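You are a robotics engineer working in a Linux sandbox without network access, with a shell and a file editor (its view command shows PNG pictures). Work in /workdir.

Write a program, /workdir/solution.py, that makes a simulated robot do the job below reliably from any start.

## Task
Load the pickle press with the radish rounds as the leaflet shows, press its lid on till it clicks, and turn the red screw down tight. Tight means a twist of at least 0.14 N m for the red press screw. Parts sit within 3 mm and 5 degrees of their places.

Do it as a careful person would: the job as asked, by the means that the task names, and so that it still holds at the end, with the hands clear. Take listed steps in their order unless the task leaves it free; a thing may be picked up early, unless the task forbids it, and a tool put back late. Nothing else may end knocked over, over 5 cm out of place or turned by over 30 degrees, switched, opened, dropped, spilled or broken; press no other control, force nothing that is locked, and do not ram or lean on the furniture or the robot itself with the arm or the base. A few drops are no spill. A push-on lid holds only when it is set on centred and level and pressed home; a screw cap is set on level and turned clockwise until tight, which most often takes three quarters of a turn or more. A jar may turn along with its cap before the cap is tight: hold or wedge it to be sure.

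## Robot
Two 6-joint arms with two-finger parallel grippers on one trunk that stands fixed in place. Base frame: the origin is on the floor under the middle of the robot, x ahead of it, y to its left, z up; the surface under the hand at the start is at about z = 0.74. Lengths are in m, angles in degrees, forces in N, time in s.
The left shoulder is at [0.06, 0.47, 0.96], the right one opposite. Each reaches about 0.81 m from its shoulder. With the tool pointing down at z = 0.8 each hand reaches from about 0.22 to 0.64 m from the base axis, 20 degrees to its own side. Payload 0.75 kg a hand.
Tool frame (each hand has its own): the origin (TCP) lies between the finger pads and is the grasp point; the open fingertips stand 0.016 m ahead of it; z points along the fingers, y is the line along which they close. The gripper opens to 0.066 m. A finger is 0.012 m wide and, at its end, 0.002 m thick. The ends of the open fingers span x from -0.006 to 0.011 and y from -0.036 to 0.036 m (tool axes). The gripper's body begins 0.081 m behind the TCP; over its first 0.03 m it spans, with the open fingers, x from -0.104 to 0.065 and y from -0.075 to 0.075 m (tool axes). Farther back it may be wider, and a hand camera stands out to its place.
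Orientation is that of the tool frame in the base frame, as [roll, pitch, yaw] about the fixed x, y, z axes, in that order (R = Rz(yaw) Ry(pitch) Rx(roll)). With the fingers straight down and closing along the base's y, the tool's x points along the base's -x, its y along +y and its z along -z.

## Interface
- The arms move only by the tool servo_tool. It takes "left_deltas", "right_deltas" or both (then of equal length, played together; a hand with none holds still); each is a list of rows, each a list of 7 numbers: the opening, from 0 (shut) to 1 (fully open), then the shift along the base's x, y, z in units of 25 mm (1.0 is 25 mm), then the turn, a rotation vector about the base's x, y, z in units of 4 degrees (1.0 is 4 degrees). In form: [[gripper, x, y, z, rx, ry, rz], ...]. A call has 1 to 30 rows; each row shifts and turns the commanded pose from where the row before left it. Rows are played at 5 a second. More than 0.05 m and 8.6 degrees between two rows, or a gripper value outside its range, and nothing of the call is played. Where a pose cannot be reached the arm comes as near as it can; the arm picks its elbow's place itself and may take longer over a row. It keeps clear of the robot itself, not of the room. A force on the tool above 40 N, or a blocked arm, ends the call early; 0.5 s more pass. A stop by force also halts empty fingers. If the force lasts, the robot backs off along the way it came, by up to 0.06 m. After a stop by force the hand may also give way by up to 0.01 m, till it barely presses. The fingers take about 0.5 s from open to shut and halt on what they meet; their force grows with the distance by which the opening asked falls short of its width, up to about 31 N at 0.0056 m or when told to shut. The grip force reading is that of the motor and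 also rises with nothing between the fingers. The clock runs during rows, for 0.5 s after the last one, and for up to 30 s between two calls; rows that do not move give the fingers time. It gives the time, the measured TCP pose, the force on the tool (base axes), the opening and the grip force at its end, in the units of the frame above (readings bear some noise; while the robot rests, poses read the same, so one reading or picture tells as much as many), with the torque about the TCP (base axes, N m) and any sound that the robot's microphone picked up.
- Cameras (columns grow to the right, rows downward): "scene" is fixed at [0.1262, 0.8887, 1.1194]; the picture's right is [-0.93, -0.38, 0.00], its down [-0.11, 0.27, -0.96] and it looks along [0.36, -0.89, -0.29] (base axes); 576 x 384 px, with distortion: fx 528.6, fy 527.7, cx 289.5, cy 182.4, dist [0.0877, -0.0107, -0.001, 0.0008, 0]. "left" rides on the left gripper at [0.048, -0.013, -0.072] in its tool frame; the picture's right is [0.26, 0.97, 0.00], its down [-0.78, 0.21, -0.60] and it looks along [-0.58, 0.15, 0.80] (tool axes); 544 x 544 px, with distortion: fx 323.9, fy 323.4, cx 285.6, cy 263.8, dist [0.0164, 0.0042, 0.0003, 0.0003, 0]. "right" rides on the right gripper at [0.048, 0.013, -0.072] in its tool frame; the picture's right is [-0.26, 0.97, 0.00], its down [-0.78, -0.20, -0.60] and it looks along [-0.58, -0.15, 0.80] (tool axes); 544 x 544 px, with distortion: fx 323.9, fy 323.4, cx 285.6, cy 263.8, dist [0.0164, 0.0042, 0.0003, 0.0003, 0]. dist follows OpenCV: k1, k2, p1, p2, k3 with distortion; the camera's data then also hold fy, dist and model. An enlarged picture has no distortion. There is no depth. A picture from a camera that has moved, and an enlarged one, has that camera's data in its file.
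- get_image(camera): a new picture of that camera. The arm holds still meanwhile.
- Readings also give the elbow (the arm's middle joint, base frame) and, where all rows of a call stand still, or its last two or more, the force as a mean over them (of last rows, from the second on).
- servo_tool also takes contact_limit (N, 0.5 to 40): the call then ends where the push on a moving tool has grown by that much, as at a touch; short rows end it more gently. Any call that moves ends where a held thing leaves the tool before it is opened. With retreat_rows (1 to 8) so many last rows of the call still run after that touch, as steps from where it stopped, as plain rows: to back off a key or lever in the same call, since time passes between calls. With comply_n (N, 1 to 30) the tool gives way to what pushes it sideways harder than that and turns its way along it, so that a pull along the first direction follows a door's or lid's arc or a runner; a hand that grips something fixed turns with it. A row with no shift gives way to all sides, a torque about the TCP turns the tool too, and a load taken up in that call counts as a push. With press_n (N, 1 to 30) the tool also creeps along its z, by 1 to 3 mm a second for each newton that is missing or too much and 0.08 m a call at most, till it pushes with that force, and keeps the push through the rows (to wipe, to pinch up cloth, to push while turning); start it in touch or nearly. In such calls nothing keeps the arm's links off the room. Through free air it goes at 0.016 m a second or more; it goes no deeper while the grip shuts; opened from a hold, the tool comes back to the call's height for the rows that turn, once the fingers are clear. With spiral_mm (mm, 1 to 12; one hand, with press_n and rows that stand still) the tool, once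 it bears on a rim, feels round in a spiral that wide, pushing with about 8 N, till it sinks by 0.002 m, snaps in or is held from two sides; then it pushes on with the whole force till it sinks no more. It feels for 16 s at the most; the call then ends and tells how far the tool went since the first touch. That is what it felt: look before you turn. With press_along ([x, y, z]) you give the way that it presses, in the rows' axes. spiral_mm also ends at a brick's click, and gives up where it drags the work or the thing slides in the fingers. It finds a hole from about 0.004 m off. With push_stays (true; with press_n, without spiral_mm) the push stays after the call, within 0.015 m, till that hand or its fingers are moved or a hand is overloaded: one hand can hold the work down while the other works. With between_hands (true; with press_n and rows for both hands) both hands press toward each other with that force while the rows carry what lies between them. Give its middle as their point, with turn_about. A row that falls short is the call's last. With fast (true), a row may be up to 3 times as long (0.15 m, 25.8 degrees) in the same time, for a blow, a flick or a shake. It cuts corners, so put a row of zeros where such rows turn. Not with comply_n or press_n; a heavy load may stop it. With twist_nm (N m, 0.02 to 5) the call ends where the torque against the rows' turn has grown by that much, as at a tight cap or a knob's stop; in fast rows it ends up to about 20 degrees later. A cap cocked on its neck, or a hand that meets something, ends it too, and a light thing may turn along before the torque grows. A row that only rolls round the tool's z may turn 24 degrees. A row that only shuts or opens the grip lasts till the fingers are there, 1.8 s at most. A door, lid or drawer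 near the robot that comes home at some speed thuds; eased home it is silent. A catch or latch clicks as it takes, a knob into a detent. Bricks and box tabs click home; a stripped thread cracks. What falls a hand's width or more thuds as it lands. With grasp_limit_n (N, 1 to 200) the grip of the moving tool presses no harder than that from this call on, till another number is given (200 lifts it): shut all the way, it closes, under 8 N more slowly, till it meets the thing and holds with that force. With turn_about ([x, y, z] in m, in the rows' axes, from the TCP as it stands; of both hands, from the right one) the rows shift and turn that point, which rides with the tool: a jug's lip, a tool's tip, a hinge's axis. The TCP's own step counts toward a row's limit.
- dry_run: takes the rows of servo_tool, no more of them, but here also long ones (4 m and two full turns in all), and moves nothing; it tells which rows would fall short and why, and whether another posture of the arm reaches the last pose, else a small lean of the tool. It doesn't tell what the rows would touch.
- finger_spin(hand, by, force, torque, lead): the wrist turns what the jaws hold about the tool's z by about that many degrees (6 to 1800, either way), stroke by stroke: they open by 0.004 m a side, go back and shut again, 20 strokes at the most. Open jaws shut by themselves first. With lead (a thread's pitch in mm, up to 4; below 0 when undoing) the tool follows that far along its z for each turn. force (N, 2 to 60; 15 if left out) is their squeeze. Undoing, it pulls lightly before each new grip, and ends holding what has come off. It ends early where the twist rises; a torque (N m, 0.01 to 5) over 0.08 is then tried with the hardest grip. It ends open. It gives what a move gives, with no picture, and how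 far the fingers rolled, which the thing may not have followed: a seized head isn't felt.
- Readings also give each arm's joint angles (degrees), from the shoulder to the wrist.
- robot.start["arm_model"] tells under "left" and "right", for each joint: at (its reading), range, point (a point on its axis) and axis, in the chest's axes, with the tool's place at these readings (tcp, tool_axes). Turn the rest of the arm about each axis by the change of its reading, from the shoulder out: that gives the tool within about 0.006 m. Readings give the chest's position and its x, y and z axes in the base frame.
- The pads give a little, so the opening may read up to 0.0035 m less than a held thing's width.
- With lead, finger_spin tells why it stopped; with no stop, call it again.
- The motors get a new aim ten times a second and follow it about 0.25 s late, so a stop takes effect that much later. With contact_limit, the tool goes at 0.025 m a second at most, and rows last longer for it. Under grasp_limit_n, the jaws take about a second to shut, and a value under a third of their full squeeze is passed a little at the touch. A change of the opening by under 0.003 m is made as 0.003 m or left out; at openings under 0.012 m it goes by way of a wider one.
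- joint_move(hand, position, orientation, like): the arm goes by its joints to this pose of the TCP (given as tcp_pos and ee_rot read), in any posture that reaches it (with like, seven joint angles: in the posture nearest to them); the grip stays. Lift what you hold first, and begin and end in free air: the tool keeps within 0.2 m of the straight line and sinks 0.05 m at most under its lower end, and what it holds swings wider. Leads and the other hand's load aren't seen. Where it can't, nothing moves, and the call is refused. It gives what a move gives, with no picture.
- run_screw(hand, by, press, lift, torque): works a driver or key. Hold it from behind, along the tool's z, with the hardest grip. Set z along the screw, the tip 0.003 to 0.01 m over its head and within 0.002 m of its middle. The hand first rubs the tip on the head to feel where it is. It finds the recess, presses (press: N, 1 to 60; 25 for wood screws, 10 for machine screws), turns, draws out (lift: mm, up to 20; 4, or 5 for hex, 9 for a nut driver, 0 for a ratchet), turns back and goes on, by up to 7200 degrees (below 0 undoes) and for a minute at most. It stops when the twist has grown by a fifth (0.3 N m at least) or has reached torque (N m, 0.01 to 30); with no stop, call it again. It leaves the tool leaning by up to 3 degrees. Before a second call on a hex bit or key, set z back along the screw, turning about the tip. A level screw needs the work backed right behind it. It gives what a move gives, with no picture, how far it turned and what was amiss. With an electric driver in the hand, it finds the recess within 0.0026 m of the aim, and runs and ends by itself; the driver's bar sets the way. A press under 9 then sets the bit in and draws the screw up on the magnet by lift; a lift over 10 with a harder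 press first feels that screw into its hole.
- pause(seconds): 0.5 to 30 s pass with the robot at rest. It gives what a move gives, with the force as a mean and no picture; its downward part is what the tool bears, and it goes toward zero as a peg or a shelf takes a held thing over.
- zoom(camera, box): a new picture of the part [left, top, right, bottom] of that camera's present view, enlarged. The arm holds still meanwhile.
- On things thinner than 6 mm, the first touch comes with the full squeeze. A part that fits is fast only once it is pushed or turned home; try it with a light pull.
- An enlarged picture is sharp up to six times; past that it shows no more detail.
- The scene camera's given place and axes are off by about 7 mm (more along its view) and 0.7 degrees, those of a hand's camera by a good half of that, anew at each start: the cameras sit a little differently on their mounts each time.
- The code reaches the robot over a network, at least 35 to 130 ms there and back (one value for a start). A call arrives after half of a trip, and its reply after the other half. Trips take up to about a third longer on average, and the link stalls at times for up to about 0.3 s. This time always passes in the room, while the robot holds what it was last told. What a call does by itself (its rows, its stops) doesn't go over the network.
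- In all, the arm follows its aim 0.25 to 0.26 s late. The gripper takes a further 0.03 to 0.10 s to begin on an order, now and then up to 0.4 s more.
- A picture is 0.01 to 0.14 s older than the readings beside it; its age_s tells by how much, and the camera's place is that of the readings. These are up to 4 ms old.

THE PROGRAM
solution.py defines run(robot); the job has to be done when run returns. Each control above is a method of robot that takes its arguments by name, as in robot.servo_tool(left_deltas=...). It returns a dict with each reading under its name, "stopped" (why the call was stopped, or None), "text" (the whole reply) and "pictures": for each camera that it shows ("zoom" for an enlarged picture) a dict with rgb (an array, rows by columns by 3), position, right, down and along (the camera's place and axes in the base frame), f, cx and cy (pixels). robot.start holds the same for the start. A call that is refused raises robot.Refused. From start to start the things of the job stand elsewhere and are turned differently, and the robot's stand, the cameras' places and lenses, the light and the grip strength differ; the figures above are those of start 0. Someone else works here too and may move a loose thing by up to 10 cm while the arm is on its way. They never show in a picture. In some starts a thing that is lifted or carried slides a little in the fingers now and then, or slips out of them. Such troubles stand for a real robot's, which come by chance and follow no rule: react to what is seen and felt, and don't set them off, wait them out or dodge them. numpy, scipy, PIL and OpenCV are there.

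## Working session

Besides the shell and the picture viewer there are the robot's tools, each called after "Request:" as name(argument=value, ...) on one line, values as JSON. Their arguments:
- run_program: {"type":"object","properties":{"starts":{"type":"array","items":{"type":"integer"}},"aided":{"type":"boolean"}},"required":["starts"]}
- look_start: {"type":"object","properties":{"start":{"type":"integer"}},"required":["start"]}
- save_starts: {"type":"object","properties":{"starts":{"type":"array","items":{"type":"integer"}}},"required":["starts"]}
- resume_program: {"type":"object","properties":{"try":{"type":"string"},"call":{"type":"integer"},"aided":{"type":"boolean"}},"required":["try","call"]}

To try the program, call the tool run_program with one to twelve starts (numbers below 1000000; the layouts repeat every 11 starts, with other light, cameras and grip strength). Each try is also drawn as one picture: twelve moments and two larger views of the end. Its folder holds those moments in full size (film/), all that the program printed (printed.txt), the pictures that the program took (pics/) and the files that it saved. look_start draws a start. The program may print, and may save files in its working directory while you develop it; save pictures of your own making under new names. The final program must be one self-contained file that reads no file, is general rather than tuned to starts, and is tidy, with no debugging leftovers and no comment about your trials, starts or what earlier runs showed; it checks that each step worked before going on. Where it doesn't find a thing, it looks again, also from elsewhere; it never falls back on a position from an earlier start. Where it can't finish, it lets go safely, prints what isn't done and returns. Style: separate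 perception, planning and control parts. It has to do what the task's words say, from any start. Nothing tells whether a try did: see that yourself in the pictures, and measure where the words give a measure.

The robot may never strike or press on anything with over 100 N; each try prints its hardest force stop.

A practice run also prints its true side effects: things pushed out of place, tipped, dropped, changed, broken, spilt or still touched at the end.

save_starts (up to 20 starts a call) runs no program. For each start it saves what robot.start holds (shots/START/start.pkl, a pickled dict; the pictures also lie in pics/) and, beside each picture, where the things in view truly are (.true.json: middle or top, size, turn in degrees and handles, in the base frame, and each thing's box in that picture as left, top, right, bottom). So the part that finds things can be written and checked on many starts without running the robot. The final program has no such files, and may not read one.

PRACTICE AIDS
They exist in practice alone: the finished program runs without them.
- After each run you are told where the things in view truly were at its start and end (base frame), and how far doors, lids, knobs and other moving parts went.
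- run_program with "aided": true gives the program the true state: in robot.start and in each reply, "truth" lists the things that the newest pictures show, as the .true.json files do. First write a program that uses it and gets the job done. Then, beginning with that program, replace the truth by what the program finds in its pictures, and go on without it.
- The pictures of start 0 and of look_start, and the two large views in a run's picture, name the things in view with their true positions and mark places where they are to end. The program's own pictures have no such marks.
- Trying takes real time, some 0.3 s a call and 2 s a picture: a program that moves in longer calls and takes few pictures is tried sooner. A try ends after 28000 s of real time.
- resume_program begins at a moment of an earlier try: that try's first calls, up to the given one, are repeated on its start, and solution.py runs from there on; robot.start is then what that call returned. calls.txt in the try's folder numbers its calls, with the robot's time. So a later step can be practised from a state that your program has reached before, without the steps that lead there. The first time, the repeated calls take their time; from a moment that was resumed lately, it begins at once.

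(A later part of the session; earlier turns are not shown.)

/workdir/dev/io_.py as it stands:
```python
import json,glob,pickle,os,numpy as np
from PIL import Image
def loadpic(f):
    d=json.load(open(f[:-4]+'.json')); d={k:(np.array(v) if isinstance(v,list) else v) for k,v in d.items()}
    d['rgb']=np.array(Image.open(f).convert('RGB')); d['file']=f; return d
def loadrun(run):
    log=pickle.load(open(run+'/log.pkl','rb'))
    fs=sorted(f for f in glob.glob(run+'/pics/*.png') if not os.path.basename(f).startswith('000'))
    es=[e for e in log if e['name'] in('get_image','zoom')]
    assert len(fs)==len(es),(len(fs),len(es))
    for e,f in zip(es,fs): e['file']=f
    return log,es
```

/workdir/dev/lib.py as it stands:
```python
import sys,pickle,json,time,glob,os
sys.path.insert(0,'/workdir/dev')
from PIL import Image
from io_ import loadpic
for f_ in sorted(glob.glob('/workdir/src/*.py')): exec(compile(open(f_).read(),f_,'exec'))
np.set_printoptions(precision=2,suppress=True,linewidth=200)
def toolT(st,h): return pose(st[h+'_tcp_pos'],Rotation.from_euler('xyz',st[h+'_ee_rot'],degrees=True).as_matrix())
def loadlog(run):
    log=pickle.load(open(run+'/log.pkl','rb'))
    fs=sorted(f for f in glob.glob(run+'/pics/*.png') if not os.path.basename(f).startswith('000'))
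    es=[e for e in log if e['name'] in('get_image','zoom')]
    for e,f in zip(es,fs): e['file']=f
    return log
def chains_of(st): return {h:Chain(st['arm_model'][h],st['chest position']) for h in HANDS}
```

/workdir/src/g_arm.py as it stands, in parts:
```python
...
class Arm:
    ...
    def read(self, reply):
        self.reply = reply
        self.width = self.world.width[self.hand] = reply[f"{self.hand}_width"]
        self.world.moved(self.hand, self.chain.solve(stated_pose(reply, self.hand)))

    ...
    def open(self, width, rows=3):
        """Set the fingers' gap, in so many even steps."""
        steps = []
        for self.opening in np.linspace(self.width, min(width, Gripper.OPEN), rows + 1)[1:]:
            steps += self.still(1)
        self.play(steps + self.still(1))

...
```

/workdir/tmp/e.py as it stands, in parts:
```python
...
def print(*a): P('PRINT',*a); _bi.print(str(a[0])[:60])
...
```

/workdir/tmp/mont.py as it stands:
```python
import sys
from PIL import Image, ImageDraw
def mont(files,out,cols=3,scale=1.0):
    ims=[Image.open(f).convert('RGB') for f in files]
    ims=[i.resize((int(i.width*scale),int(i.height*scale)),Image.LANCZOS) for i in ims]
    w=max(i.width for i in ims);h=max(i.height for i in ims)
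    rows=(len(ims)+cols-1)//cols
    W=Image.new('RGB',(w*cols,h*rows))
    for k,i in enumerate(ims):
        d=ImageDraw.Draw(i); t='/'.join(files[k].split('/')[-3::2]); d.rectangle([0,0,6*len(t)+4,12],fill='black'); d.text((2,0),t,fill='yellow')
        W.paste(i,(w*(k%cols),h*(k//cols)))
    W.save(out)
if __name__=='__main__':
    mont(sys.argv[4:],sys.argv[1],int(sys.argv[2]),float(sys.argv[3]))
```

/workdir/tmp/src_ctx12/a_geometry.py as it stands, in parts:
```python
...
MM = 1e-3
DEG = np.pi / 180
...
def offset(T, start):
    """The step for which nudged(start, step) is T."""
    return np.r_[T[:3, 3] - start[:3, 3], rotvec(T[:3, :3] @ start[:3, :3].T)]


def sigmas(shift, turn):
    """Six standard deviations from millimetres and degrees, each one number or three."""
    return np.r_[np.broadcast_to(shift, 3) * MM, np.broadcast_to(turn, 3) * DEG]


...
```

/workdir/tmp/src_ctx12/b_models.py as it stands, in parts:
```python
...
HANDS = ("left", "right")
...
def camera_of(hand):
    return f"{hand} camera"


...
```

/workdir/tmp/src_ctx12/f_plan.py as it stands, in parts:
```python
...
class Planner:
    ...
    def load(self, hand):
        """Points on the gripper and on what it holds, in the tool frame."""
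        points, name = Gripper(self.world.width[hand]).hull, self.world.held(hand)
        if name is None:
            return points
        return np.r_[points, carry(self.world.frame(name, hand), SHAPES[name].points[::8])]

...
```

```bash
cd /workdir; export OMP_NUM_THREADS=1; python3 - <<'EOF'
exec(open('/workdir/dev/lib.py').read())
def show(run,a,b,hand,names):
    log=pickle.load(open(run+'/log.pkl','rb'))
    for e in log:
        if a<=e['n']<=b:
            print(e['n'],e['name'][:5],e.get('time'),np.round(np.array(e.get(hand+'_tcp_pos',[0,0,0]))/MM,1),e.get(hand+'_joint angles'),e.get(hand+'_width'),e.get(hand+'_force'),[ (t['centre'],t.get('yaw')) for t in e.get('truth',[]) if t['name'] in names])
show('runs/057_start239',409,417,'left',['pickle press tub','red press screw'])
show('runs/057_start233',18,35,'right',['drain rack'])
EOF
sed -n '/\[112\]/,/\[135\]/p' runs/057_start243/out.txt | cut -c1-150 | grep -v "sees [tlrps][uiacl][bdcra]" | head -30; grep -n "TAKE\|PUT_D" runs/057_start243/out.txt | head; grep -n "TAKE rack" -A12 runs/057_start233/out.txt | cut -c1-120 | head -30
```

```text
409 servo 768.8 [460.6  51.4 852.3] [46.5, 59.6, 0.0, 32.1, -0.7, 91.0, 41.8] 0.0465 [-8.0, 9.3, 18.6] [([0.46, 0.049, 0.773], -90.0), ([0.46, 0.049, 0.832], 87.0)]
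410 servo 772.8 [461.1  51.3 850.8] [46.5, 60.0, 0.0, 31.6, -0.9, 91.2, -56.3] 0.0464 [-7.6, 7.0, 17.7] [([0.46, 0.049, 0.773], -90.0), ([0.46, 0.049, 0.831], -11.0)]
411 servo 776.8 [461.1  51.5 850.2] [46.7, 59.4, 0.0, 32.9, -1.3, 90.1, -154.2] 0.0462 [-7.2, 6.4, 16.2] [([0.461, 0.049, 0.773], -90.0), ([0.461, 0.049, 0.831], -109.0)]
412 servo 779.0 [461.3  50.7 850.2] [46.7, 59.8, 0.0, 32.1, -1.4, 90.6, -154.2] 0.0462 [13.4, -13.0, 3.8] [([0.461, 0.049, 0.773], -90.0), ([0.461, 0.048, 0.831], -109.0)]
413 servo 781.9 [461.3  50.6 848.9] [46.8, 59.8, 0.0, 32.3, -1.4, 90.3, -154.2] 0.0659 [10.0, -9.3, -0.2] [([0.464, 0.057, 0.773], -90.0), ([0.464, 0.057, 0.831], -109.0)]
414 servo 783.8 [459.3  51.4 854.4] [46.9, 59.7, 0.0, 31.5, -1.5, 91.8, -154.2] 0.0659 [3.5, -4.0, -4.5] [([0.463, 0.062, 0.777], -89.0), ([0.463, 0.058, 0.835], -107.0)]
415 servo 790.4 [459.5  49.8 854.2] [46.8, 59.7, 0.0, 31.4, -1.0, 91.5, 68.7] 0.0659 [16.5, -17.3, -2.5] [([0.452, 0.043, 0.773], -70.0), ([0.452, 0.043, 0.831], -46.0)]
416 servo 793.0 [460.1  49.8 858.6] [46.8, 59.7, 0.0, 30.6, -1.2, 92.3, 128.8] 0.0659 [7.8, -7.4, -1.7] [([0.452, 0.043, 0.773], -70.0), ([0.452, 0.043, 0.831], -46.0)]
417 get_i None [0. 0. 0.] None None None [([0.452, 0.043, 0.773], -70.0), ([0.452, 0.043, 0.831], -46.0)]
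18 servo 58.6 [288.9 -52.5 817.2] [60.2, 33.8, 0.0, 88.2, 2.9, 56.4, -29.4] 0.0175 [1.9, 1.4, -1.2] [([0.29, -0.053, 0.753], -90.0)]
19 get_i None [0. 0. 0.] None None None [([0.29, -0.053, 0.753], -90.0)]
20 servo 62.1 [289.3 -47.3 775.8] [60.5, 39.1, 0.0, 87.8, 3.1, 51.6, -28.8] 0.0175 [1.6, 3.3, -2.1] [([0.29, -0.053, 0.753], -90.0)]
21 get_i None [0. 0. 0.] None None None [([0.29, -0.053, 0.753], -90.0)]
22 servo 64.0 [291.6 -43.8 772.7] [60.5, 39.9, 0.0, 87.0, 3.0, 51.1, -28.8] 0.0177 [-2.1, -3.1, 3.0] [([0.291, -0.05, 0.753], -90.0)]
23 servo 65.6 [291.7 -43.7 772.7] [60.5, 39.8, 0.0, 87.2, 3.1, 50.9, -29.3] 0.0178 [0.9, 3.3, 4.9] [([0.291, -0.05, 0.753], -90.0)]
24 servo 67.3 [291.6 -43.8 772.8] [60.5, 39.6, 0.0, 87.5, 3.1, 50.4, -29.2] 0.0175 [-1.3, -2.0, 3.7] [([0.292, -0.049, 0.753], -90.0)]
25 servo 68.9 [291.4 -44.1 772.7] [60.5, 39.7, 0.0, 87.3, 3.2, 50.8, -29.1] 0.0175 [-1.5, -1.3, 5.0] [([0.291, -0.05, 0.753], -90.0)]
26 servo 70.6 [291.5 -44.1 772.7] [60.4, 39.7, 0.0, 87.3, 3.3, 50.8, -29.2] 0.0175 [-3.1, -4.6, 3.9] [([0.291, -0.05, 0.753], -90.0)]
27 servo 72.2 [291.5 -44.  772.7] [60.4, 39.7, 0.0, 87.3, 3.2, 50.9, -29.2] 0.0175 [-2.2, -3.3, 6.4] [([0.291, -0.05, 0.753], -90.0)]
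28 servo 73.8 [291.6 -44.  772.7] [60.4, 39.7, 0.0, 87.3, 3.3, 50.9, -29.2] 0.0177 [-1.1, -1.5, 7.0] [([0.291, -0.05, 0.753], -90.0)]
29 servo 75.5 [291.6 -44.  772.7] [60.4, 39.7, 0.0, 87.3, 3.3, 50.7, -29.2] 0.0177 [1.3, 1.8, 8.6] [([0.291, -0.05, 0.753], -90.0)]
30 servo 77.1 [291.6 -44.  772.7] [60.5, 39.7, 0.0, 87.3, 3.2, 50.7, -29.2] 0.0177 [-2.9, -5.5, 5.1] [([0.291, -0.05, 0.753], -90.0)]
31 servo 78.7 [291.6 -43.9 772.7] [60.5, 39.7, 0.0, 87.3, 3.2, 50.8, -29.2] 0.0177 [-1.2, -4.9, 8.5] [([0.291, -0.05, 0.753], -90.0)]
32 servo 80.3 [291.7 -43.9 772.7] [60.4, 39.8, 0.0, 87.3, 3.2, 50.8, -29.1] 0.0178 [-2.9, -4.6, 10.0] [([0.291, -0.05, 0.753], -90.0)]
33 servo 82.0 [291.7 -43.8 772.7] [60.5, 39.8, 0.0, 87.2, 3.2, 50.9, -29.1] 0.0178 [-3.0, -4.6, 8.6] [([0.291, -0.05, 0.753], -90.0)]
34 servo 83.4 [292.7 -43.5 772.6] [60.4, 39.8, 0.0, 87.2, 3.2, 50.7, -29.1] 0.0238 [-1.5, -4.2, 7.4] [([0.289, -0.049, 0.752], -90.0)]
35 servo 87.3 [292.3 -41.7 833.1] [60.4, 33.5, 0.0, 85.4, 3.3, 58.5, -29.0] 0.0238 [1.7, 3.1, -1.4] [([0.289, -0.049, 0.753], -90.0)]
[119]   inspect {'radish 3': True} [array([-27.4,  28.9,  10.4,   0.5,  -0.8,   0. ])]
[119]   rests True [ 0.1  0.6 -0.1  0.5 -0.8  0. ]
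MARK lay_round radish 1 call 119
[119] TAKE radish 1 3.9 left radish head -120 vert 28 
  [126] servo_tool {'left hand out of reach, approached as far as the arm can': 'row 4 (row 4: joint 2 at its end (1 is at the shoulder); short by 0.0
PRINT the left arm was stopped: left hand out of reach, approached as far as the arm can; trying again
[126] LET_GO
[128] RELOCATE radish 1
[132] TAKE radish 1 4.2 right radish head 10 vert 2 
[137]   follows True [ 0.1 -0.9 -0.1  0.1  0.1  0.1]
[140]   took 0.0376 [ 0.3  0.1  0.9  0.  -0.9 -1.4]
[154]   inspect {'radish 1': True} [array([ 29.6, -28. ,  10.4,   0.5,  -1. ,  -0. ])]
RAD right 16.1 -0.0 24.0 4.3 2.6 -0.5 -0.2 1.1 1.0 1.3 True
[154]   rests True [ 1.  -0.4 -0.1  0.5 -1.  -0. ]
MARK lay_round radish 4 call 154
[154] TAKE radish 4 4.6 right radish head -20 vert 6 
[161]   follows True [-1.3 -0.8  0.5 -0.1  0.3 -0.1]
[164]   took 0.0376 [-0.4  0.5  0.2 -1.  -0.4 -0.9]
[184]   inspect {'radish 4': True} [array([29.2, 29.4, 10.4,  0.6, -0.5, -0. ])]
RAD right 19.0 1.2 -21.0 5.5 2.7 -0.2 -0.9 -0.8 -1.0 1.3 True
[184]   rests True [ 0.6  1.  -0.1  0.6 -0.5 -0. ]
MARK cover_rounds plate call 184
[187]   inspect {'radish 1': True, 'radish 2': True, 'radish 3': True, 'radish 4': True} [array([ 29.7, -28.2,  10.4,   0.1,  -0.5,  -0. ]), array([-2
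[187]   rests True [ 1.1 -0.6 -0.1  0.1 -0.5 -0. ]
[187]   rests True [-0.6 -0.1 -0.2  0.5 -1.4 -0. ]
[187]   rests True [ 0.2  0.9 -0.2  1.  -0.7 -0. ]
[187]   rests True [ 1.   1.1 -0.2  0.7 -0.7 -0. ]
[187] TAKE plate 0.4 right plate head 70 vert 15 
[194]   follows True [ 0.8 -0.1 -0.8  0.1 -0.  -0.1]
[197]   took 0.0268 [-0.1  0.  -1.2  0.4 -0.3 -0. ]
22:[17] TAKE rack 0.0 right rack head 0 vert 5 
53:[44] TAKE radish 2 5.4 right radish head 110 vert 4 
121:[84] TAKE radish 3 4.1 right radish head 0 vert 1 
183:[119] TAKE radish 1 3.9 left radish head -120 vert 28 
196:[132] TAKE radish 1 4.2 right radish head 10 vert 2 
233:[154] TAKE radish 4 4.6 right radish head -20 vert 6 
287:[187] TAKE plate 0.4 right plate head 70 vert 15 
312:[215] TAKE lid 0.9 left lid head -130 vert 20 
342:[251] TAKE screw 6.0 right faces head 30 vert 33 stop
349:[262] PUT_DOWN right
22:[17] TAKE rack 0.0 right rack head 0 vert 0 
23-    [19] right sees tub: True 30/30 s=0 [-0.4  0.3 -0.3 -0.2 -0.1  0.1]
24-    [19] right sees rack: True 148/151 s=13 [ 0.1  3.8  5.  -0.2  0.1  0. ]
25-    [19] right sees plate: True 47/47 s=10 [-0.1  2.2  2.4  0.2  0.  -0. ]
26-    [21] right sees rack: True 126/127 s=4 [-0.1  0.7  1.  -0.1  0.  -0. ]
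27-[33]   follows False [ 1.5  3.4  5.6  0.6 -0.3  0. ]
28-PRINT the fingers couldn't close on the rack; trying again
29-[33] LET_GO
30-[35] RELOCATE rack
31-    [37] right sees tub: True 48/50 s=1 [-1.1 -1.6  0.2  0.2 -0.1 -0.1]
32-    [37] right sees plate: True 64/64 s=1 [-0.3 -0.4  0.2 -0.   0.1 -0.2]
33-    [37] right sees lid: True 79/79 s=1 [ 0.4  0.2  0.1 -0.1  0.2 -0.1]
34-    [37] right sees radish 1: True 81/81 s=2 [ 0.6  0.7 -0.4  0.1 -0.2 -0.1]
--
37:[37] TAKE rack 1.1 left rack head 180 vert 25 
38-    [40] left sees tub: True 27/31 s=2 [-0.7  2.   1.2 -0.  -0.2  0.2]
39-    [40] left sees rack: True 155/155 s=3 [-1.  -1.2 -1.5 -0.5 -0.3 -0.2]
40-    [40] left sees radish 1: True 39/43 s=4 [-1.1 -0.2 -1.2 -0.5 -0.4 -0.4]
41-    [42] left sees rack: True 107/108 s=1 [-0.1  0.5  0.  -0.2 -0.1  0. ]
42-[44]   follows True [ 0.5 -0.3 -0.8 -0.2 -0.   0.2]
43-    [47] left sees rack: True 85/89 s=1 [ 0.1  1.1  1.1 -0.2  0.3 -0.3]
44-[47]   took 0.003 [ 0.8  0.1 -1.2 -0.1  0.1 -0.2]
45-    [49] left sees rack: True 70/89 s=0 [ 0.   0.1  0.  -0.2  0.1  0. ]
46-    [49] left sees radish 2: True 68/72 s=8 [-0.1  1.1 -2.  -0.4 -0.8 -1.5]
47-    [51] right sees tub: True 120/162 s=11 [ 0.9 -0.3  1.9  0.3  0.2  0.4]
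48-    [52] right sees tub: True 118/161 s=4 [-0.1 -0.2  0.7  0.1  0.1  0.1]
49-    [52] right sees rack: True 66/145 s=3 [-1.   1.1 -0.1 -0.2  0.1  0.2]
```

```bash
cd /workdir; export OMP_NUM_THREADS=1; cat dev/pics.py | head -20; grep -n "def rack" -A16 src/b_models.py; python3 dev/pics.py runs/057_start233 19 21; python3 - <<'EOF'
exec(open('/workdir/dev/lib.py').read())
log=pickle.load(open('runs/057_start233/log.pkl','rb'))
for e in log:
    if 17<=e['n']<=24:
        rows=e['args'].get('right_deltas')
        if rows is not None: print(e['n'],np.round(np.array(rows)[:,1:]*[25,25,25,4,4,4],1).tolist()[-12:])
        if 'est' in e: print(e['n'],'est rack',np.round(e['est']['rack'][0][:3,3]/MM,1))
EOF
```

```text
# usage: pics.py run call call ... -> tmp/m.png
exec(open('/workdir/dev/lib.py').read())
log=loadlog('runs/'+sys.argv[1]); fs=[log[int(c)]['file'] for c in sys.argv[2:]]
os.system(f'python3 tmp/mont.py tmp/m.png {min(len(fs),4)} 0.6 '+' '.join(fs))
18 [[-10.9, 7.0, -10.7, 0.0, -0.3, 5.5], [-10.3, 6.6, -10.2, 0.0, -0.2, 5.3], [-9.6, 6.2, -9.5, 0.0, -0.2, 4.9], [-8.9, 5.7, -8.8, 0.0, -0.2, 4.5], [-8.1, 5.3, -8.1, 0.0, -0.2, 4.2], [-7.5, 4.9, -7.4, 0.0, -0.2, 3.9], [-7.0, 4.6, -7.0, 0.0, -0.2, 3.6], [-6.8, 4.4, -6.7, 0.0, -0.2, 3.5], [0.1, -0.2, -16.4, -0.0, -0.0, -0.1], [0.0, 0.0, 0.0, 0.0, 0.0, 0.0], [0.0, 0.0, 0.0, 0.0, 0.0, 0.0], [4.0, 3.1, 9.1, 1.1, -0.6, -0.5]]
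19 est rack [288.9 -56.2 740. ]
20 [[-2.2, 2.7, -4.2, 0.0, 0.0, -0.1], [-0.4, 1.9, -4.8, 0.1, 0.1, -0.2], [-0.1, 1.5, -4.2, 0.0, 0.0, -0.1], [-0.0, 1.1, -3.2, 0.0, 0.0, -0.1], [0.3, 0.5, -3.2, 0.1, -0.1, -0.0], [-3.3, -6.1, -9.6, -1.0, 0.5, -0.0], [0.1, -0.1, -5.4, -0.0, -0.0, -0.0], [0.1, -0.1, -4.7, -0.0, -0.0, -0.0], [0.0, -0.0, -3.6, -0.0, -0.0, -0.0], [0.0, 0.0, 0.0, 0.0, 0.0, 0.0], [0.0, 0.0, 0.0, 0.0, 0.0, 0.0], [4.6, 3.7, 9.2, 1.0, -0.7, 0.1]]
21 est rack [288.6 -56.5 739.9]
22 [[-0.2, -2.9, -11.7, -0.8, 0.4, -0.1], [2.3, 3.9, -1.5, 0.5, -0.3, -0.0], [0.0, 0.0, 0.0, 0.0, 0.0, 0.0], [0.0, 0.0, 0.0, 0.0, 0.0, 0.0], [-0.5, -0.9, 4.9, 0.2, -0.1, 0.0]]
23 [[-3.4, -3.2, -7.9, -0.9, 0.5, -0.0], [-0.8, -1.5, -2.8, -0.2, 0.1, 0.4], [0.0, 0.0, 0.0, 0.0, 0.0, 0.0], [0.0, 0.0, 0.0, 0.0, 0.0, 0.0], [2.5, 4.5, 9.1, 1.0, -0.6, -0.3]]
24 [[-2.7, -4.2, -7.6, -1.0, 0.6, -0.2], [-0.5, -1.0, -2.8, -0.1, 0.1, -0.1], [0.0, 0.0, 0.0, 0.0, 0.0, 0.0], [0.0, 0.0, 0.0, 0.0, 0.0, 0.0], [2.8, 5.0, 9.6, 1.1, -0.6, 0.2]]Traceback (most recent call last):
  File "/workdir/dev/pics.py", line 3, in <module>
    log=loadlog('runs/'+sys.argv[1]); fs=[log[int(c)]['file'] for c in sys.argv[2:]]
  File "<string>", line 9, in loadlog
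FileNotFoundError: [Errno 2] No such file or directory: 'runs/runs/057_start233/log.pkl'
```

View /workdir/tmp/m.png

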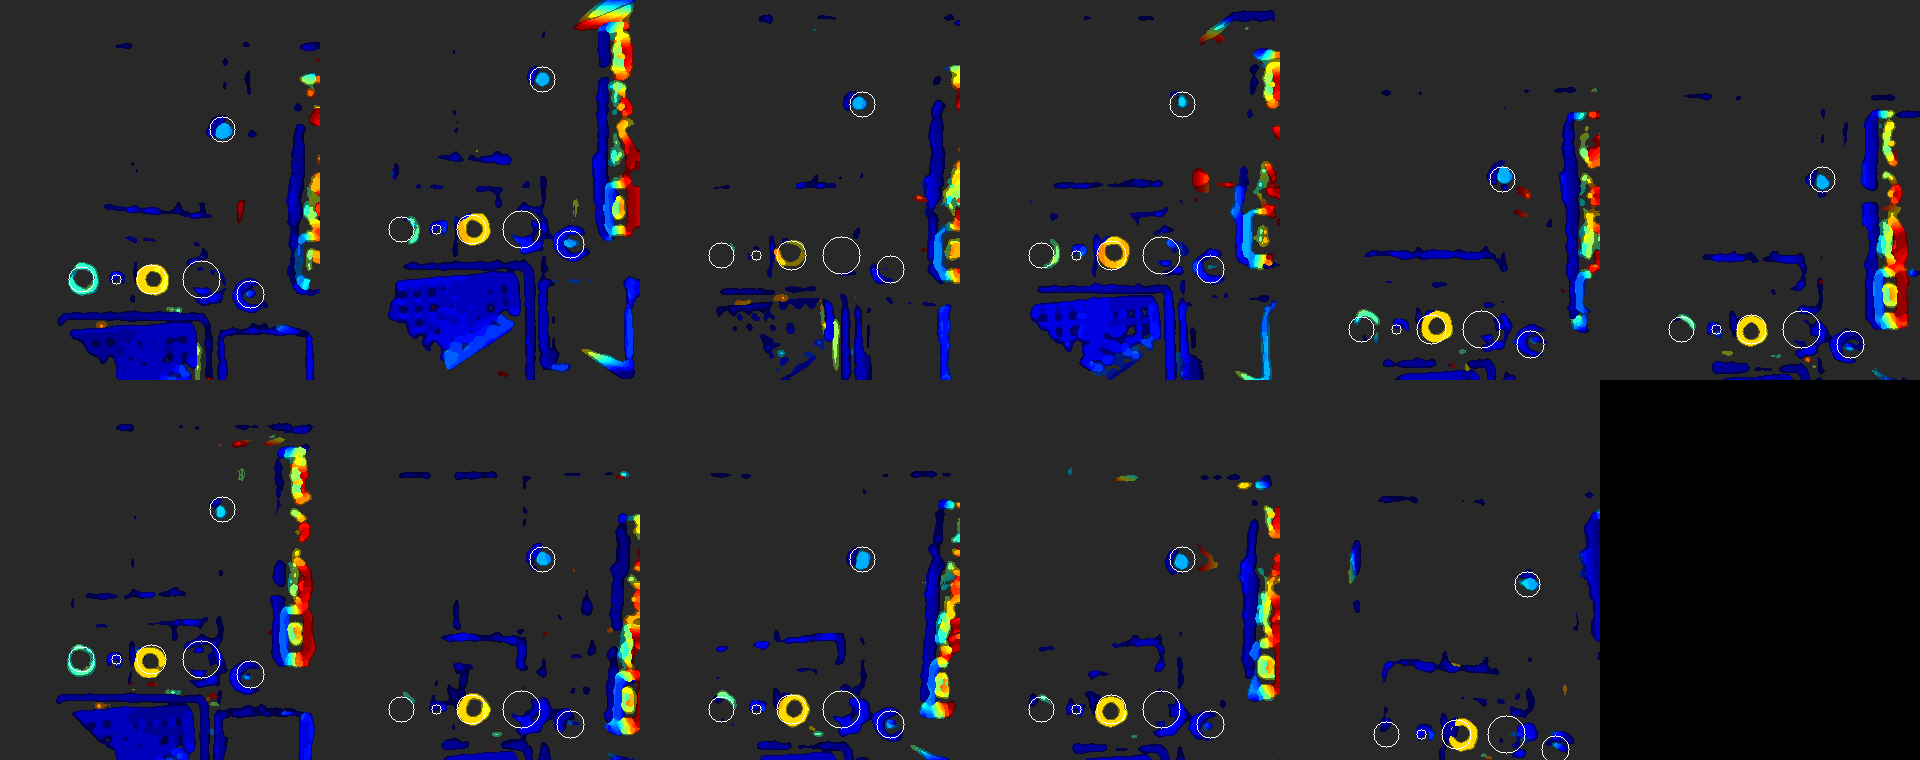

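```bash
cd /workdir; export OMP_NUM_THREADS=1; sed -i 's/ 0.6 / 0.9 /' dev/pics.py; python3 dev/pics.py 057_start233 19 21; grep -n "rack" src/b_models.py; grep -n "def rack_\|def _rack\|def rack" -A14 src/b_models.py | head -30
```

```text
12:LEVELS = {"rack": 3.8 * MM, "radish": 10.5 * MM, "plate": 32 * MM, "lid": 59.3 * MM,
26:    rack = (Shape().prism(rounded(53, 53, 2), 6.2, 7, "white")
29:    rack.dots = np.array([[x, y, 7] for x, y in itertools.product(
45:    return {"tub": tub, "rack": rack, "plate": plate, "lid": lid, "screw": screw,
```

View /workdir/tmp/m.png

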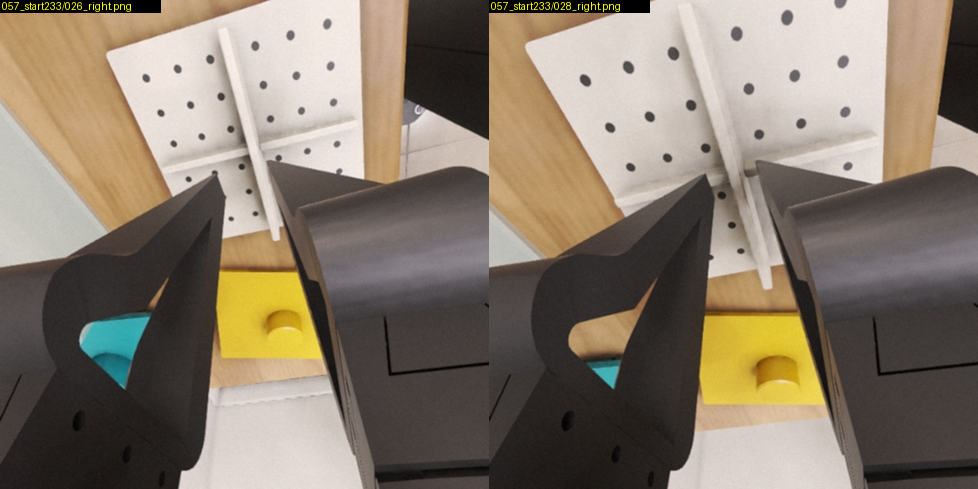

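```bash
cd /workdir; export OMP_NUM_THREADS=1; sed -n 20,46p src/b_models.py; cat dev/logged.py | head -60; head -22 runs/057_start233/out.txt | cut -c1-120; cat dev/acc.py | head -20
```

```text
def part_shapes():
    """The parts, each with its origin under its middle; the screw's is under its knob."""
    outer, inner = rounded(58.1, 58.1, 8.2), rounded(54.1, 54.1, 5.2)
    tub = (Shape().prism(outer, 2.7, 66, "clear", closed=False)
           .loft([ring(outer, 66), ring(inner, 66)], "clear", closed=False, shows=False)
           .line(inner, 66, "any").done())
    rack = (Shape().prism(rounded(53, 53, 2), 6.2, 7, "white")
            .prism(oblong(48.9, 1.85), 7, 25, "white")
            .prism(oblong(1.85, 48.9), 7, 14.3, "white").done())
    rack.dots = np.array([[x, y, 7] for x, y in itertools.product(
        (-40, -25, -10, 10, 25, 40), repeat=2)]) * MM
    radish = (Shape().loft([ring(circle(r), z) for r, z in
                            ((19.2, 2), (19.65, 7), (19.65, 18), (19.35, 22))], "green",
                           faint=3)
              .line(circle(17.8), 22, "white").line(circle(14.4), 22, "pink").done())
    plate = (Shape().prism(rounded(52.7, 52.7, 2), 4.2, 5.7, "yellow")
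             .prism(circle(13.85), 5.7, 22, "yellow").done())
    lid = (Shape().prism(oblong(58.05, 58.05), 9, 11.9, "teal")
           .prism(oblong(53.6, 53.6), 0, 9, "teal", shows=False)
           .prism(circle(18.95), 11.9, 34, "teal").line(circle(7.35), 34, "any").done())
    turn = np.arange(48) * 2 * np.pi / 48
    star = circle(20.7 + 3 * np.cos(6 * turn) + 0.14 * np.cos(12 * turn), 48)
    screw = (Shape().prism(star, 0, 15.25, "red")
             .loft([ring(circle(r, 24), z) for r, z in ((4.55, -40.5), (7, -36), (7, 0))], "white")
             .done())
    return {"tub": tub, "rack": rack, "plate": plate, "lid": lid, "screw": screw,
            **{name: radish for name in RADISHES}}
import pickle as _pk, time as _tm, base64 as _b64, zlib as _zl, traceback as _tb
np.set_printoptions(precision=2,suppress=True,linewidth=200)
_out=[]
def P(*a): _out.append(' '.join(str(x) for x in a))
def U(T,S=None): return np.round(offset(T,np.eye(4) if S is None else S)/sigmas(1,1),1)
class Logged:
    def __init__(s,r):
        s._r=r; s.start=r.start; s.Refused=r.Refused; s.log=[]; s.n=0; s.tag=None; s.marks={}
        s.log.append(s._strip(r.start,'start',{}))
    def _strip(s,r,name,k):
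        e={a:b for a,b in r.items() if a!='pictures'}; e['name']=name; e['args']=k; e['n']=s.n; e['tag']=s.tag
        e['pics']={c:{a:b for a,b in p.items() if a!='rgb'} for c,p in r.get('pictures',{}).items()}
        return e
    def __getattr__(s,name):
        f=getattr(s._r,name)
        def g(**k):
            r=f(**k); s.n+=1; s.log.append(s._strip(r,name,k))
            odd={a:b for a,b in r.items() if b is not None and not a.startswith(('left_','right_','chest')) and a not in('text','time','pictures','truth','taken') and 'joints allow' not in a and 'times; it has' not in a}
            if odd: P(f'  [{s.n}] {name}',odd)
            return r
        return g
    def mark(s,job,label):
        st={'n':s.n,'world':{k:v for k,v in vars(job.world).items() if k!='chains'},'shoulders':{h:c.shoulder for h,c in job.world.chains.items()},
            'arms':{h:{k:v for k,v in vars(a).items() if k not in('robot','world','chain','reply')} for h,a in job.arms.items()},
            'mounts':job.eyes.mounts,'lenses':{h:{k:v for k,v in vars(l).items() if k not in('rgb','smooth','open')} for h,l in job.eyes.lenses.items()},
            'planner':{k:v for k,v in vars(job.planner).items() if k!='world'},'job':{k:v for k,v in vars(job).items() if k not in('robot','world','arms','eyes','planner')}}
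        s.marks[label]=_pk.dumps(st); P(f'MARK {label} call {s.n}')
    def restore(s,cls,blob):
        st=_pk.loads(_zl.decompress(_b64.b64decode(blob))); s.n=st['n']
        def make(c,d): o=c.__new__(c); vars(o).update(d); return o
        w=make(World,st['world']); w.chains={h:make(Chain,{'shoulder':p}) for h,p in st['shoulders'].items()}
        job=s.job=make(cls,st["job"]); job.robot=s; job.world=w
        job.arms={h:make(Arm,dict(d,robot=s,world=w,chain=w.chains[h],reply=s.start)) for h,d in st['arms'].items()}
        job.eyes=make(Eyes,dict(robot=s,world=w,latest=collections.deque(maxlen=12),mounts=st['mounts'],lenses={h:make(Picture,d) for h,d in st['lenses'].items()}))
        job.planner=make(Planner,dict(st['planner'],world=w)); return job
    def save(s):
        if getattr(s._r,'offline',False) is True: return
        _pk.dump(s.log,open('log.pkl','wb')); _pk.dump(s.marks,open('marks.pkl','wb')); open('out.txt','w').write('\n'.join(_out)+'\n')
_track=View.track
_fits=[]
def _tr(self,name):
    w=self.world; T0=w.frame(name,self.camera); f0=self.fit; got=[]
    self.fit=lambda *a:got.append(f0(*a)) or got[-1]
    r=_track(self,name); del self.fit; f=got[0]
    _fits.append((_R[0].n,self.picture,name,f,r)) if getattr(_R[0]._r,'offline',False) is True else None
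    if r is not None: P(f'    [{_R[0].n}] {self.hand} sees {name}: {r} {f.count}/{f.expected} s={getattr(f,"surprise",-1):.0f}',U(f.T,T0))
    return r
View.track=_tr
_R=[None]
def run(robot):
    robot=_R[0]=Logged(robot)
    try: experiment(robot)
    except Exception:
        P(_tb.format_exc()); print(_tb.format_exc()[-400:])
    finally: robot.save()
[4] SURVEY
    [8] left sees plate: True 67/67 s=2 [ 4.3  6.1  3.7 -0.1  0.2  0. ]
    [8] left sees lid: True 89/89 s=0 [-0.1  0.   1.   0.1  0.  -0. ]
    [10] left sees tub: True 44/44 s=1 [-0.2 -0.1 -0.2  0.1 -0.2 -0. ]
    [10] left sees lid: True 90/90 s=1 [ 0.5 -0.  -0.3  0.  -0.  -0.1]
    [12] right sees tub: True 35/38 s=4 [  6.3 -16.8  -4.6   2.    1.    2.5]
    [12] right sees plate: True 16/16 s=0 [ 0.1  0.1 -0.4  0.   0.   0. ]
    [15] right sees tub: True 98/111 s=2 [-0.4 -0.   0.6 -0.1  0.5  0. ]
    [15] right sees rack: True 76/76 s=0 [-0.1 -0.4 -0.3  0.  -0.  -0. ]
    [15] right sees plate: True 35/35 s=1 [-0.7  0.  -0.5  0.   0.2 -0.2]
    [15] right sees lid: True 52/52 s=2 [ 0.1  0.3 -0.5 -0.   0.3  0. ]
    [15] right sees screw: True 25/25 s=0 [ 0.   0.2  1.1  0.3  0.2 -0.3]
    [15] right sees radish 1: True 64/65 s=6 [-0.6  0.6 -0.8 -0.3 -2.5 -1.8]
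    [15] right sees radish 2: True 67/68 s=2 [-0.2  0.4 -2.6  0.1 -1.4 -1.1]
    [15] right sees radish 3: True 59/59 s=3 [-0.6  0.1 -3.1  0.1 -1.9 -1.3]
    [15] right sees radish 4: True 34/36 s=1 [ 0.5  1.3  5.   0.1 -0.8 -0.6]
    [17] right sees tub: True 71/85 s=2 [1.1 0.4 0.3 0.1 0.3 0.1]
    [17] right sees screw: True 36/36 s=2 [ 0.3 -0.8 -0.4 -1.4 -0.8  0.3]
    [17] right sees radish 3: True 84/84 s=11 [ 0.3  1.5 -2.1  1.6 -0.1 -0.2]
    [17] right sees radish 4: True 46/47 s=1 [ 0.1 -0.1 -0.8  1.4  0.   0. ]
MARK insert rack call 17
[17] TAKE rack 0.0 right rack head 0 vert 0 
# usage: acc.py runs...   est vs truth of things in the tub (aided runs)
exec(open('/workdir/dev/lib.py').read())
NAMES={'tub':'pickle press tub','rack':'drain rack','plate':'pressure plate','lid':'pickle press lid','radish':'radish round','screw':'red press screw'}
for run in sys.argv[1:]:
    log=pickle.load(open(run+'/log.pkl','rb')); print(run)
    for e in log:
        if 'est' not in e or 'truth' not in e: continue
        tr=lambda k:[t for t in e['truth'] if t['name']==NAMES[k]]
        if not tr('tub') or 'tub' not in e['est']: continue
        tub=np.array(tr('tub')[0]['centre']); E=e['est']['tub'][0]; R=rz(yaw_of(E)+wrap(tr('tub')[0]['yaw']*DEG-yaw_of(E),np.pi/2))[:2,:2]
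        out=[]
        for n,(T,par) in e['est'].items():
            if par!='tub' or n=='screw' or not tr(kind_of(n)): continue
            c=min((np.array(t['centre']) for t in tr(kind_of(n))),key=lambda c:np.linalg.norm(c[:2]-T[:2,3]))
            if np.linalg.norm(c[:2]-T[:2,3])>0.015: continue
            true=(c-tub)[:2]@R/MM; est=(inverse(E)@T)[:2,3]/MM
            out.append('%s%s %5.1f %5.1f (%4.1f %4.1f)'%(n[0]+n[-1],'*' if e['seen'].get(n) else ' ',*true,*(est-true)))
        if out and len(e['seen'])!=99 and any(e['seen'].get(n) and par=='tub' for n,(T,par) in e['est'].items()): print(e['n'],e['args']['camera'][0],'tub %4.1f %4.1f %4.1f'%(*((E[:2,3]-tub[:2])/MM),wrap(yaw_of(E)-tr('tub')[0]['yaw']*DEG,np.pi/2)/DEG),' | '.join(out))
```

```bash
cd /workdir; export OMP_NUM_THREADS=1; cat > dev/mounts.py <<'EOF'
# the cameras' estimated mounts (off the stated ones) and joint offsets at the first and last marks
exec(open('/workdir/dev/lib.py').read())
for run in sys.argv[1:]:
    M=pickle.load(open(run+'/marks.pkl','rb')); ks=list(M)
    for h in HANDS:
        o=[]
        for k in(ks[0],ks[-1]):
            st=pickle.loads(M[k]); w=st['world']; c=camera_of(h)
            o.append((offset(w['value'][c],st['mounts'][h])/sigmas(1,1),w['value'][h,'offset']/DEG,np.sqrt(np.diag(w['covariance'])[w['slot'][c]])/sigmas(1,1)))
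        print(run[-3:],h[0],'mount',np.round(o[0][0],1),'change',np.round(o[1][0]-o[0][0],1),'sd',np.round(o[0][2][:3],1),'offs',np.round(o[1][1],1),'change',np.round(o[1][1]-o[0][1],1))
EOF
python3 dev/mounts.py runs/057_start23[3-6] 2>&1 | sed -E 's/ +/ /g'; grep -h "TAKE rack" -A7 runs/05[27]*/out.txt | grep -E "sees rack|follows" | awk '{printf "%s ", $0; if ($2=="follows") print ""}' | sed -E 's/ +/ /g; s/sees rack: //g' | cut -c1-170
```

```text
233 l mount [-3.6 1.4 0.8 -0.1 0.1 -0. ] change [-0.4 -0.3 0.3 -0.3 0.1 -0. ] sd [0.4 0.4 0.4] offs [-0.9 0.3 -0.4 0.9 -1.2 -3.2] change [-0. -0.1 0.2 -0. -0.3 0.1]
233 r mount [-4.3 0.4 0.7 0. 0.2 -0.6] change [ 1.6 0.9 -3.7 -0.1 0. -0.1] sd [0.4 0.4 0.5] offs [ 0.6 -0. -0.3 -3. 1.9 0.5] change [-0.1 -0.3 1.2 -0.2 -0.9 0. ]
234 l mount [-7.8 2.8 10.5 0. 0.2 -0. ] change [ 0.4 0.3 -0.2 0.1 0. 0. ] sd [0.3 0.3 0.4] offs [-0.4 -0.1 -0.2 -0.5 -0.1 2.1] change [-0.1 -0.1 0.3 0.3 -0.3 -0.2]
234 r mount [ 0.5 -1.8 -2.8 -0. -0.1 0.4] change [ 0.3 0.1 0. 0. -0.2 0. ] sd [0.4 0.4 0.5] offs [ 0. -0.4 1. -1.4 1.2 3.1] change [ 0. -0.2 0.5 0. -0.5 -0.1]
235 l mount [-0.3 1.9 -1.8 -0.1 0.1 -0.2] change [ 0.7 -0. 0. -0. -0.3 0. ] sd [0.4 0.4 0.5] offs [ 1.3 -0.8 1.1 -2.7 -0.3 1.2] change [-0.1 -0.4 1. -0.1 -0.8 -0. ]
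235 r mount [-0.9 0.9 -0.5 0.1 0.2 -0. ] change [ 1.1 0.2 -0.6 -0.1 -0.2 -0. ] sd [0.4 0.4 0.5] offs [-0. -0.1 -0.1 0.7 -0.5 -4.9] change [ 0. -0.2 0.5 -0.1 -0.3 -0.2]
236 l mount [ 2.4 -2.4 -3.8 0. -0.1 -0.3] change [ 1.4 -0.5 0.2 -0.2 -0.6 -0. ] sd [0.4 0.4 0.5] offs [-0.5 0.1 -0.1 1.7 0.2 -3. ] change [-0. -0.2 0.5 -0.2 -0.1 0. ]
236 r mount [-5.2 2.1 1.8 -0.1 0.1 0.2] change [ 0.9 -0. -1. -0.1 0. -0.1] sd [0.4 0.4 0.5] offs [-0.3 -0.2 0.4 1. -1. 2.2] change [-0.1 0.1 0. 0.2 -0. -0. ]
 [19] left True 176/176 s=2 [ 0.6 -0.2 0.7 0.2 0.1 0.1] [21] left True 157/157 s=6 [ 0.7 0.2 0.2 -0.1 0.1 0.1] [22] follows True [ 0.1 -1. 0.5 -0. 0. 0.2] 
 [25] left True 104/130 s=0 [0.8 0.4 0.3 0. 0.4 0. ] [19] right True 156/158 s=5 [1.4 1.8 1.5 0. 0.2 0.4] [21] right True 134/134 s=3 [0.1 0.1 0.6 0.1 0.1 0.1] [22] follo
 [25] right True 121/121 s=0 [ 0. -0.5 -0.3 0.1 0.2 -0.1] [19] right True 139/141 s=1 [-0.2 1.4 1.2 -0. 0.1 0. ] [21] right True 120/120 s=2 [ 0.2 0.3 0.5 0. -0. -0. ] [2
 [29] right True 93/96 s=0 [-0.3 0.1 -0.8 -0.2 -0. 0.1] [20] left True 158/158 s=4 [ 1.7 -1.4 0.6 0.1 0.2 -0. ] [22] left True 132/132 s=4 [ 0.5 -0.8 0.4 -0.1 0.1 0.1] [2
 [26] left True 105/108 s=1 [-1. 0.6 0.8 0. -0.1 -0.3] [19] right True 142/142 s=4 [-1.2 -0.6 1.1 0.2 -0.1 0.1] [21] right True 122/122 s=2 [-0.2 -0.3 0.3 -0. -0.1 -0.1] 
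 [25] right True 102/106 s=0 [ 0.1 0.4 0. -0.1 0.1 0.1] [44] right True 96/144 s=1 [-0.4 -0.3 0.5 -0. 0.3 0.3] [46] right True 75/125 s=0 [ 0. 0.3 -0.1 -0.1 -0.1 0. ] [47
 [50] right True 99/113 s=22 [-0.1 -3.9 6.3 -1.9 0.3 0.2] [68] right True 128/147 s=1 [-0.1 0.1 0.8 -0.4 0.3 0. ] [70] right True 75/121 s=1 [-0.2 -0. -0.2 0.2 -0.1 -0. ]
 [74] right True 87/108 s=1 [-0.2 -0.8 -0.9 0.3 -0. 0.3] [19] right True 154/154 s=1 [-0.2 0.2 0.4 0.1 -0.2 0.1] [21] right True 133/133 s=1 [ 0.1 0.7 0.2 -0. -0.1 -0. ] 
 [25] right True 96/112 s=0 [ 0.5 -0.2 -0.2 0. 0.1 -0. ] [19] right True 151/151 s=1 [-0.3 -0.2 0.3 0.1 -0.2 -0.1] [21] right True 138/138 s=1 [-0. -0.3 0.2 0. -0.1 -0.1]
 [25] right True 105/109 s=0 [ 0.3 0.8 0.2 -0.2 -0.1 0.5] [19] right True 167/167 s=2 [ 0.6 0.5 1. 0. 0.1 -0. ] [21] right True 137/137 s=1 [0.2 0.3 0. 0.1 0.1 0. ] [22] 
 [20] left True 126/128 s=2 [-0.1 1.6 1. 0.2 -0.2 -0. ] [22] left True 104/106 s=1 [ 0. 0.6 0.3 0.1 -0. 0. ] [23] follows True [-0.8 0. 1.1 0. 0. -0.1] 
 [26] left True 76/77 s=0 [-0.9 0.2 0.1 0.2 0.2 -0.1] [19] left True 155/158 s=2 [ 0.6 0.5 1.1 0.3 0.1 -0.2] [21] left True 136/136 s=1 [0.1 0.2 0.4 0.1 0. 0. ] [24] foll
 [27] left True 111/114 s=1 [ 1.5 -0.8 -0.6 0. 0.1 0. ] [19] left True 159/161 s=1 [ 0.5 0. 0.7 -0.1 -0. 0.1] [21] left True 141/141 s=1 [-0.2 0.1 0.4 -0.1 0.1 0.1] [23] 
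 [26] left True 125/126 s=0 [ 0.2 0.4 0.1 -0.2 0.1 0.1] [19] right True 148/151 s=13 [ 0.1 3.8 5. -0.2 0.1 0. ] [21] right True 126/127 s=4 [-0.1 0.7 1. -0.1 0. -0. ] [33
 [40] left True 155/155 s=3 [-1. -1.2 -1.5 -0.5 -0.3 -0.2] [42] left True 107/108 s=1 [-0.1 0.5 0. -0.2 -0.1 0. ] [44] follows True [ 0.5 -0.3 -0.8 -0.2 -0. 0.2] 
 [47] left True 85/89 s=1 [ 0.1 1.1 1.1 -0.2 0.3 -0.3] [20] left True 135/139 s=3 [ 1.7 -0.9 0.9 0.1 0.2 0. ] [22] left True 106/106 s=4 [ 0.1 -1.5 -0.4 0.3 0.1 0.1] [23]
 [26] left True 88/88 s=1 [0.6 0.6 1. 0.1 0.2 0. ] [19] right True 162/162 s=2 [-0.9 -0.3 1. 0.3 -0.1 0.1] [21] right True 141/141 s=2 [-0.2 -0. 0.3 0.1 -0.1 -0.1] [22] f
 [25] right True 112/120 s=0 [ 0.6 -0. -0.6 -0.2 -0. 0.1] [19] right True 155/157 s=5 [ 0.5 3. 1.9 -0.1 -0.3 -0.3] [21] right True 130/130 s=2 [-0.1 0.7 0.1 0.1 -0.1 -0.1
 [25] right True 84/109 s=0 [-0.1 -0.5 -0.7 0.1 0.1 -0.2] [19] right True 142/144 s=2 [-1.3 -0.5 0.7 0.3 0.1 0.1] [21] right True 121/121 s=0 [-0.1 -0.1 0.2 0. 0. 0. ] [2
 [26] right True 100/102 s=0 [ 0.6 -0. -0.4 -0.1 0.1 0.1] [19] right True 165/165 s=2 [ 0.6 0.5 1.1 -0. 0.1 0. ] [21] right True 143/143 s=1 [ 0.1 0.2 0.3 0.1 0. -0. ] [2
 [20] left True 155/157 s=2 [-0.4 1.7 0.6 0.1 -0.3 0. ] [22] left True 138/138 s=2 [-0.1 0.4 0.2 0.1 -0.1 -0. ] [23] follows True [ 0.5 -0.2 0.1 0. 0.1 0.1] 
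 [26] left True 111/112 s=0 [ 0.3 0.1 0.2 0.1 0. -0.1] [19] left True 153/155 s=1 [ 0.3 0.3 0.8 0.1 0.2 -0.1] [21] left True 138/138 s=1 [ 0.2 -0.1 0.1 0.1 0. 0. ] [22] f
 [25] left True 121/123 s=1 [-0.2 0.8 1.1 -0.1 0.2 -0.3] [19] left True 154/154 s=0 [ 0.6 0.3 0.6 -0. -0. -0.1] [21] left True 131/131 s=1 [-0.2 0.4 -0.1 -0.1 -0. 0. ] [2
 [25] left True 102/104 s=1 [-0.6 -0.6 -1. 0. 0.1 -0.2] [19] left True 170/170 s=3 [ 0.6 -0.2 0.8 0.2 0.2 0.2] [21] left True 148/149 s=2 [ 0.2 -0.2 0.1 0. 0.2 0.1] [22] 
 [25] left True 107/134 s=0 [ 0.5 0.3 -0.2 0.1 0. 0.1] [19] right True 145/145 s=1 [-0.6 -0.1 0.4 0.1 0.2 0.1] [21] right True 142/142 s=0 [-0.1 0.2 0. -0. -0. 0. ] [22] 
 [25] right True 124/124 s=0 [ 0.5 0.6 0.5 -0. 0.1 0. ] 
```

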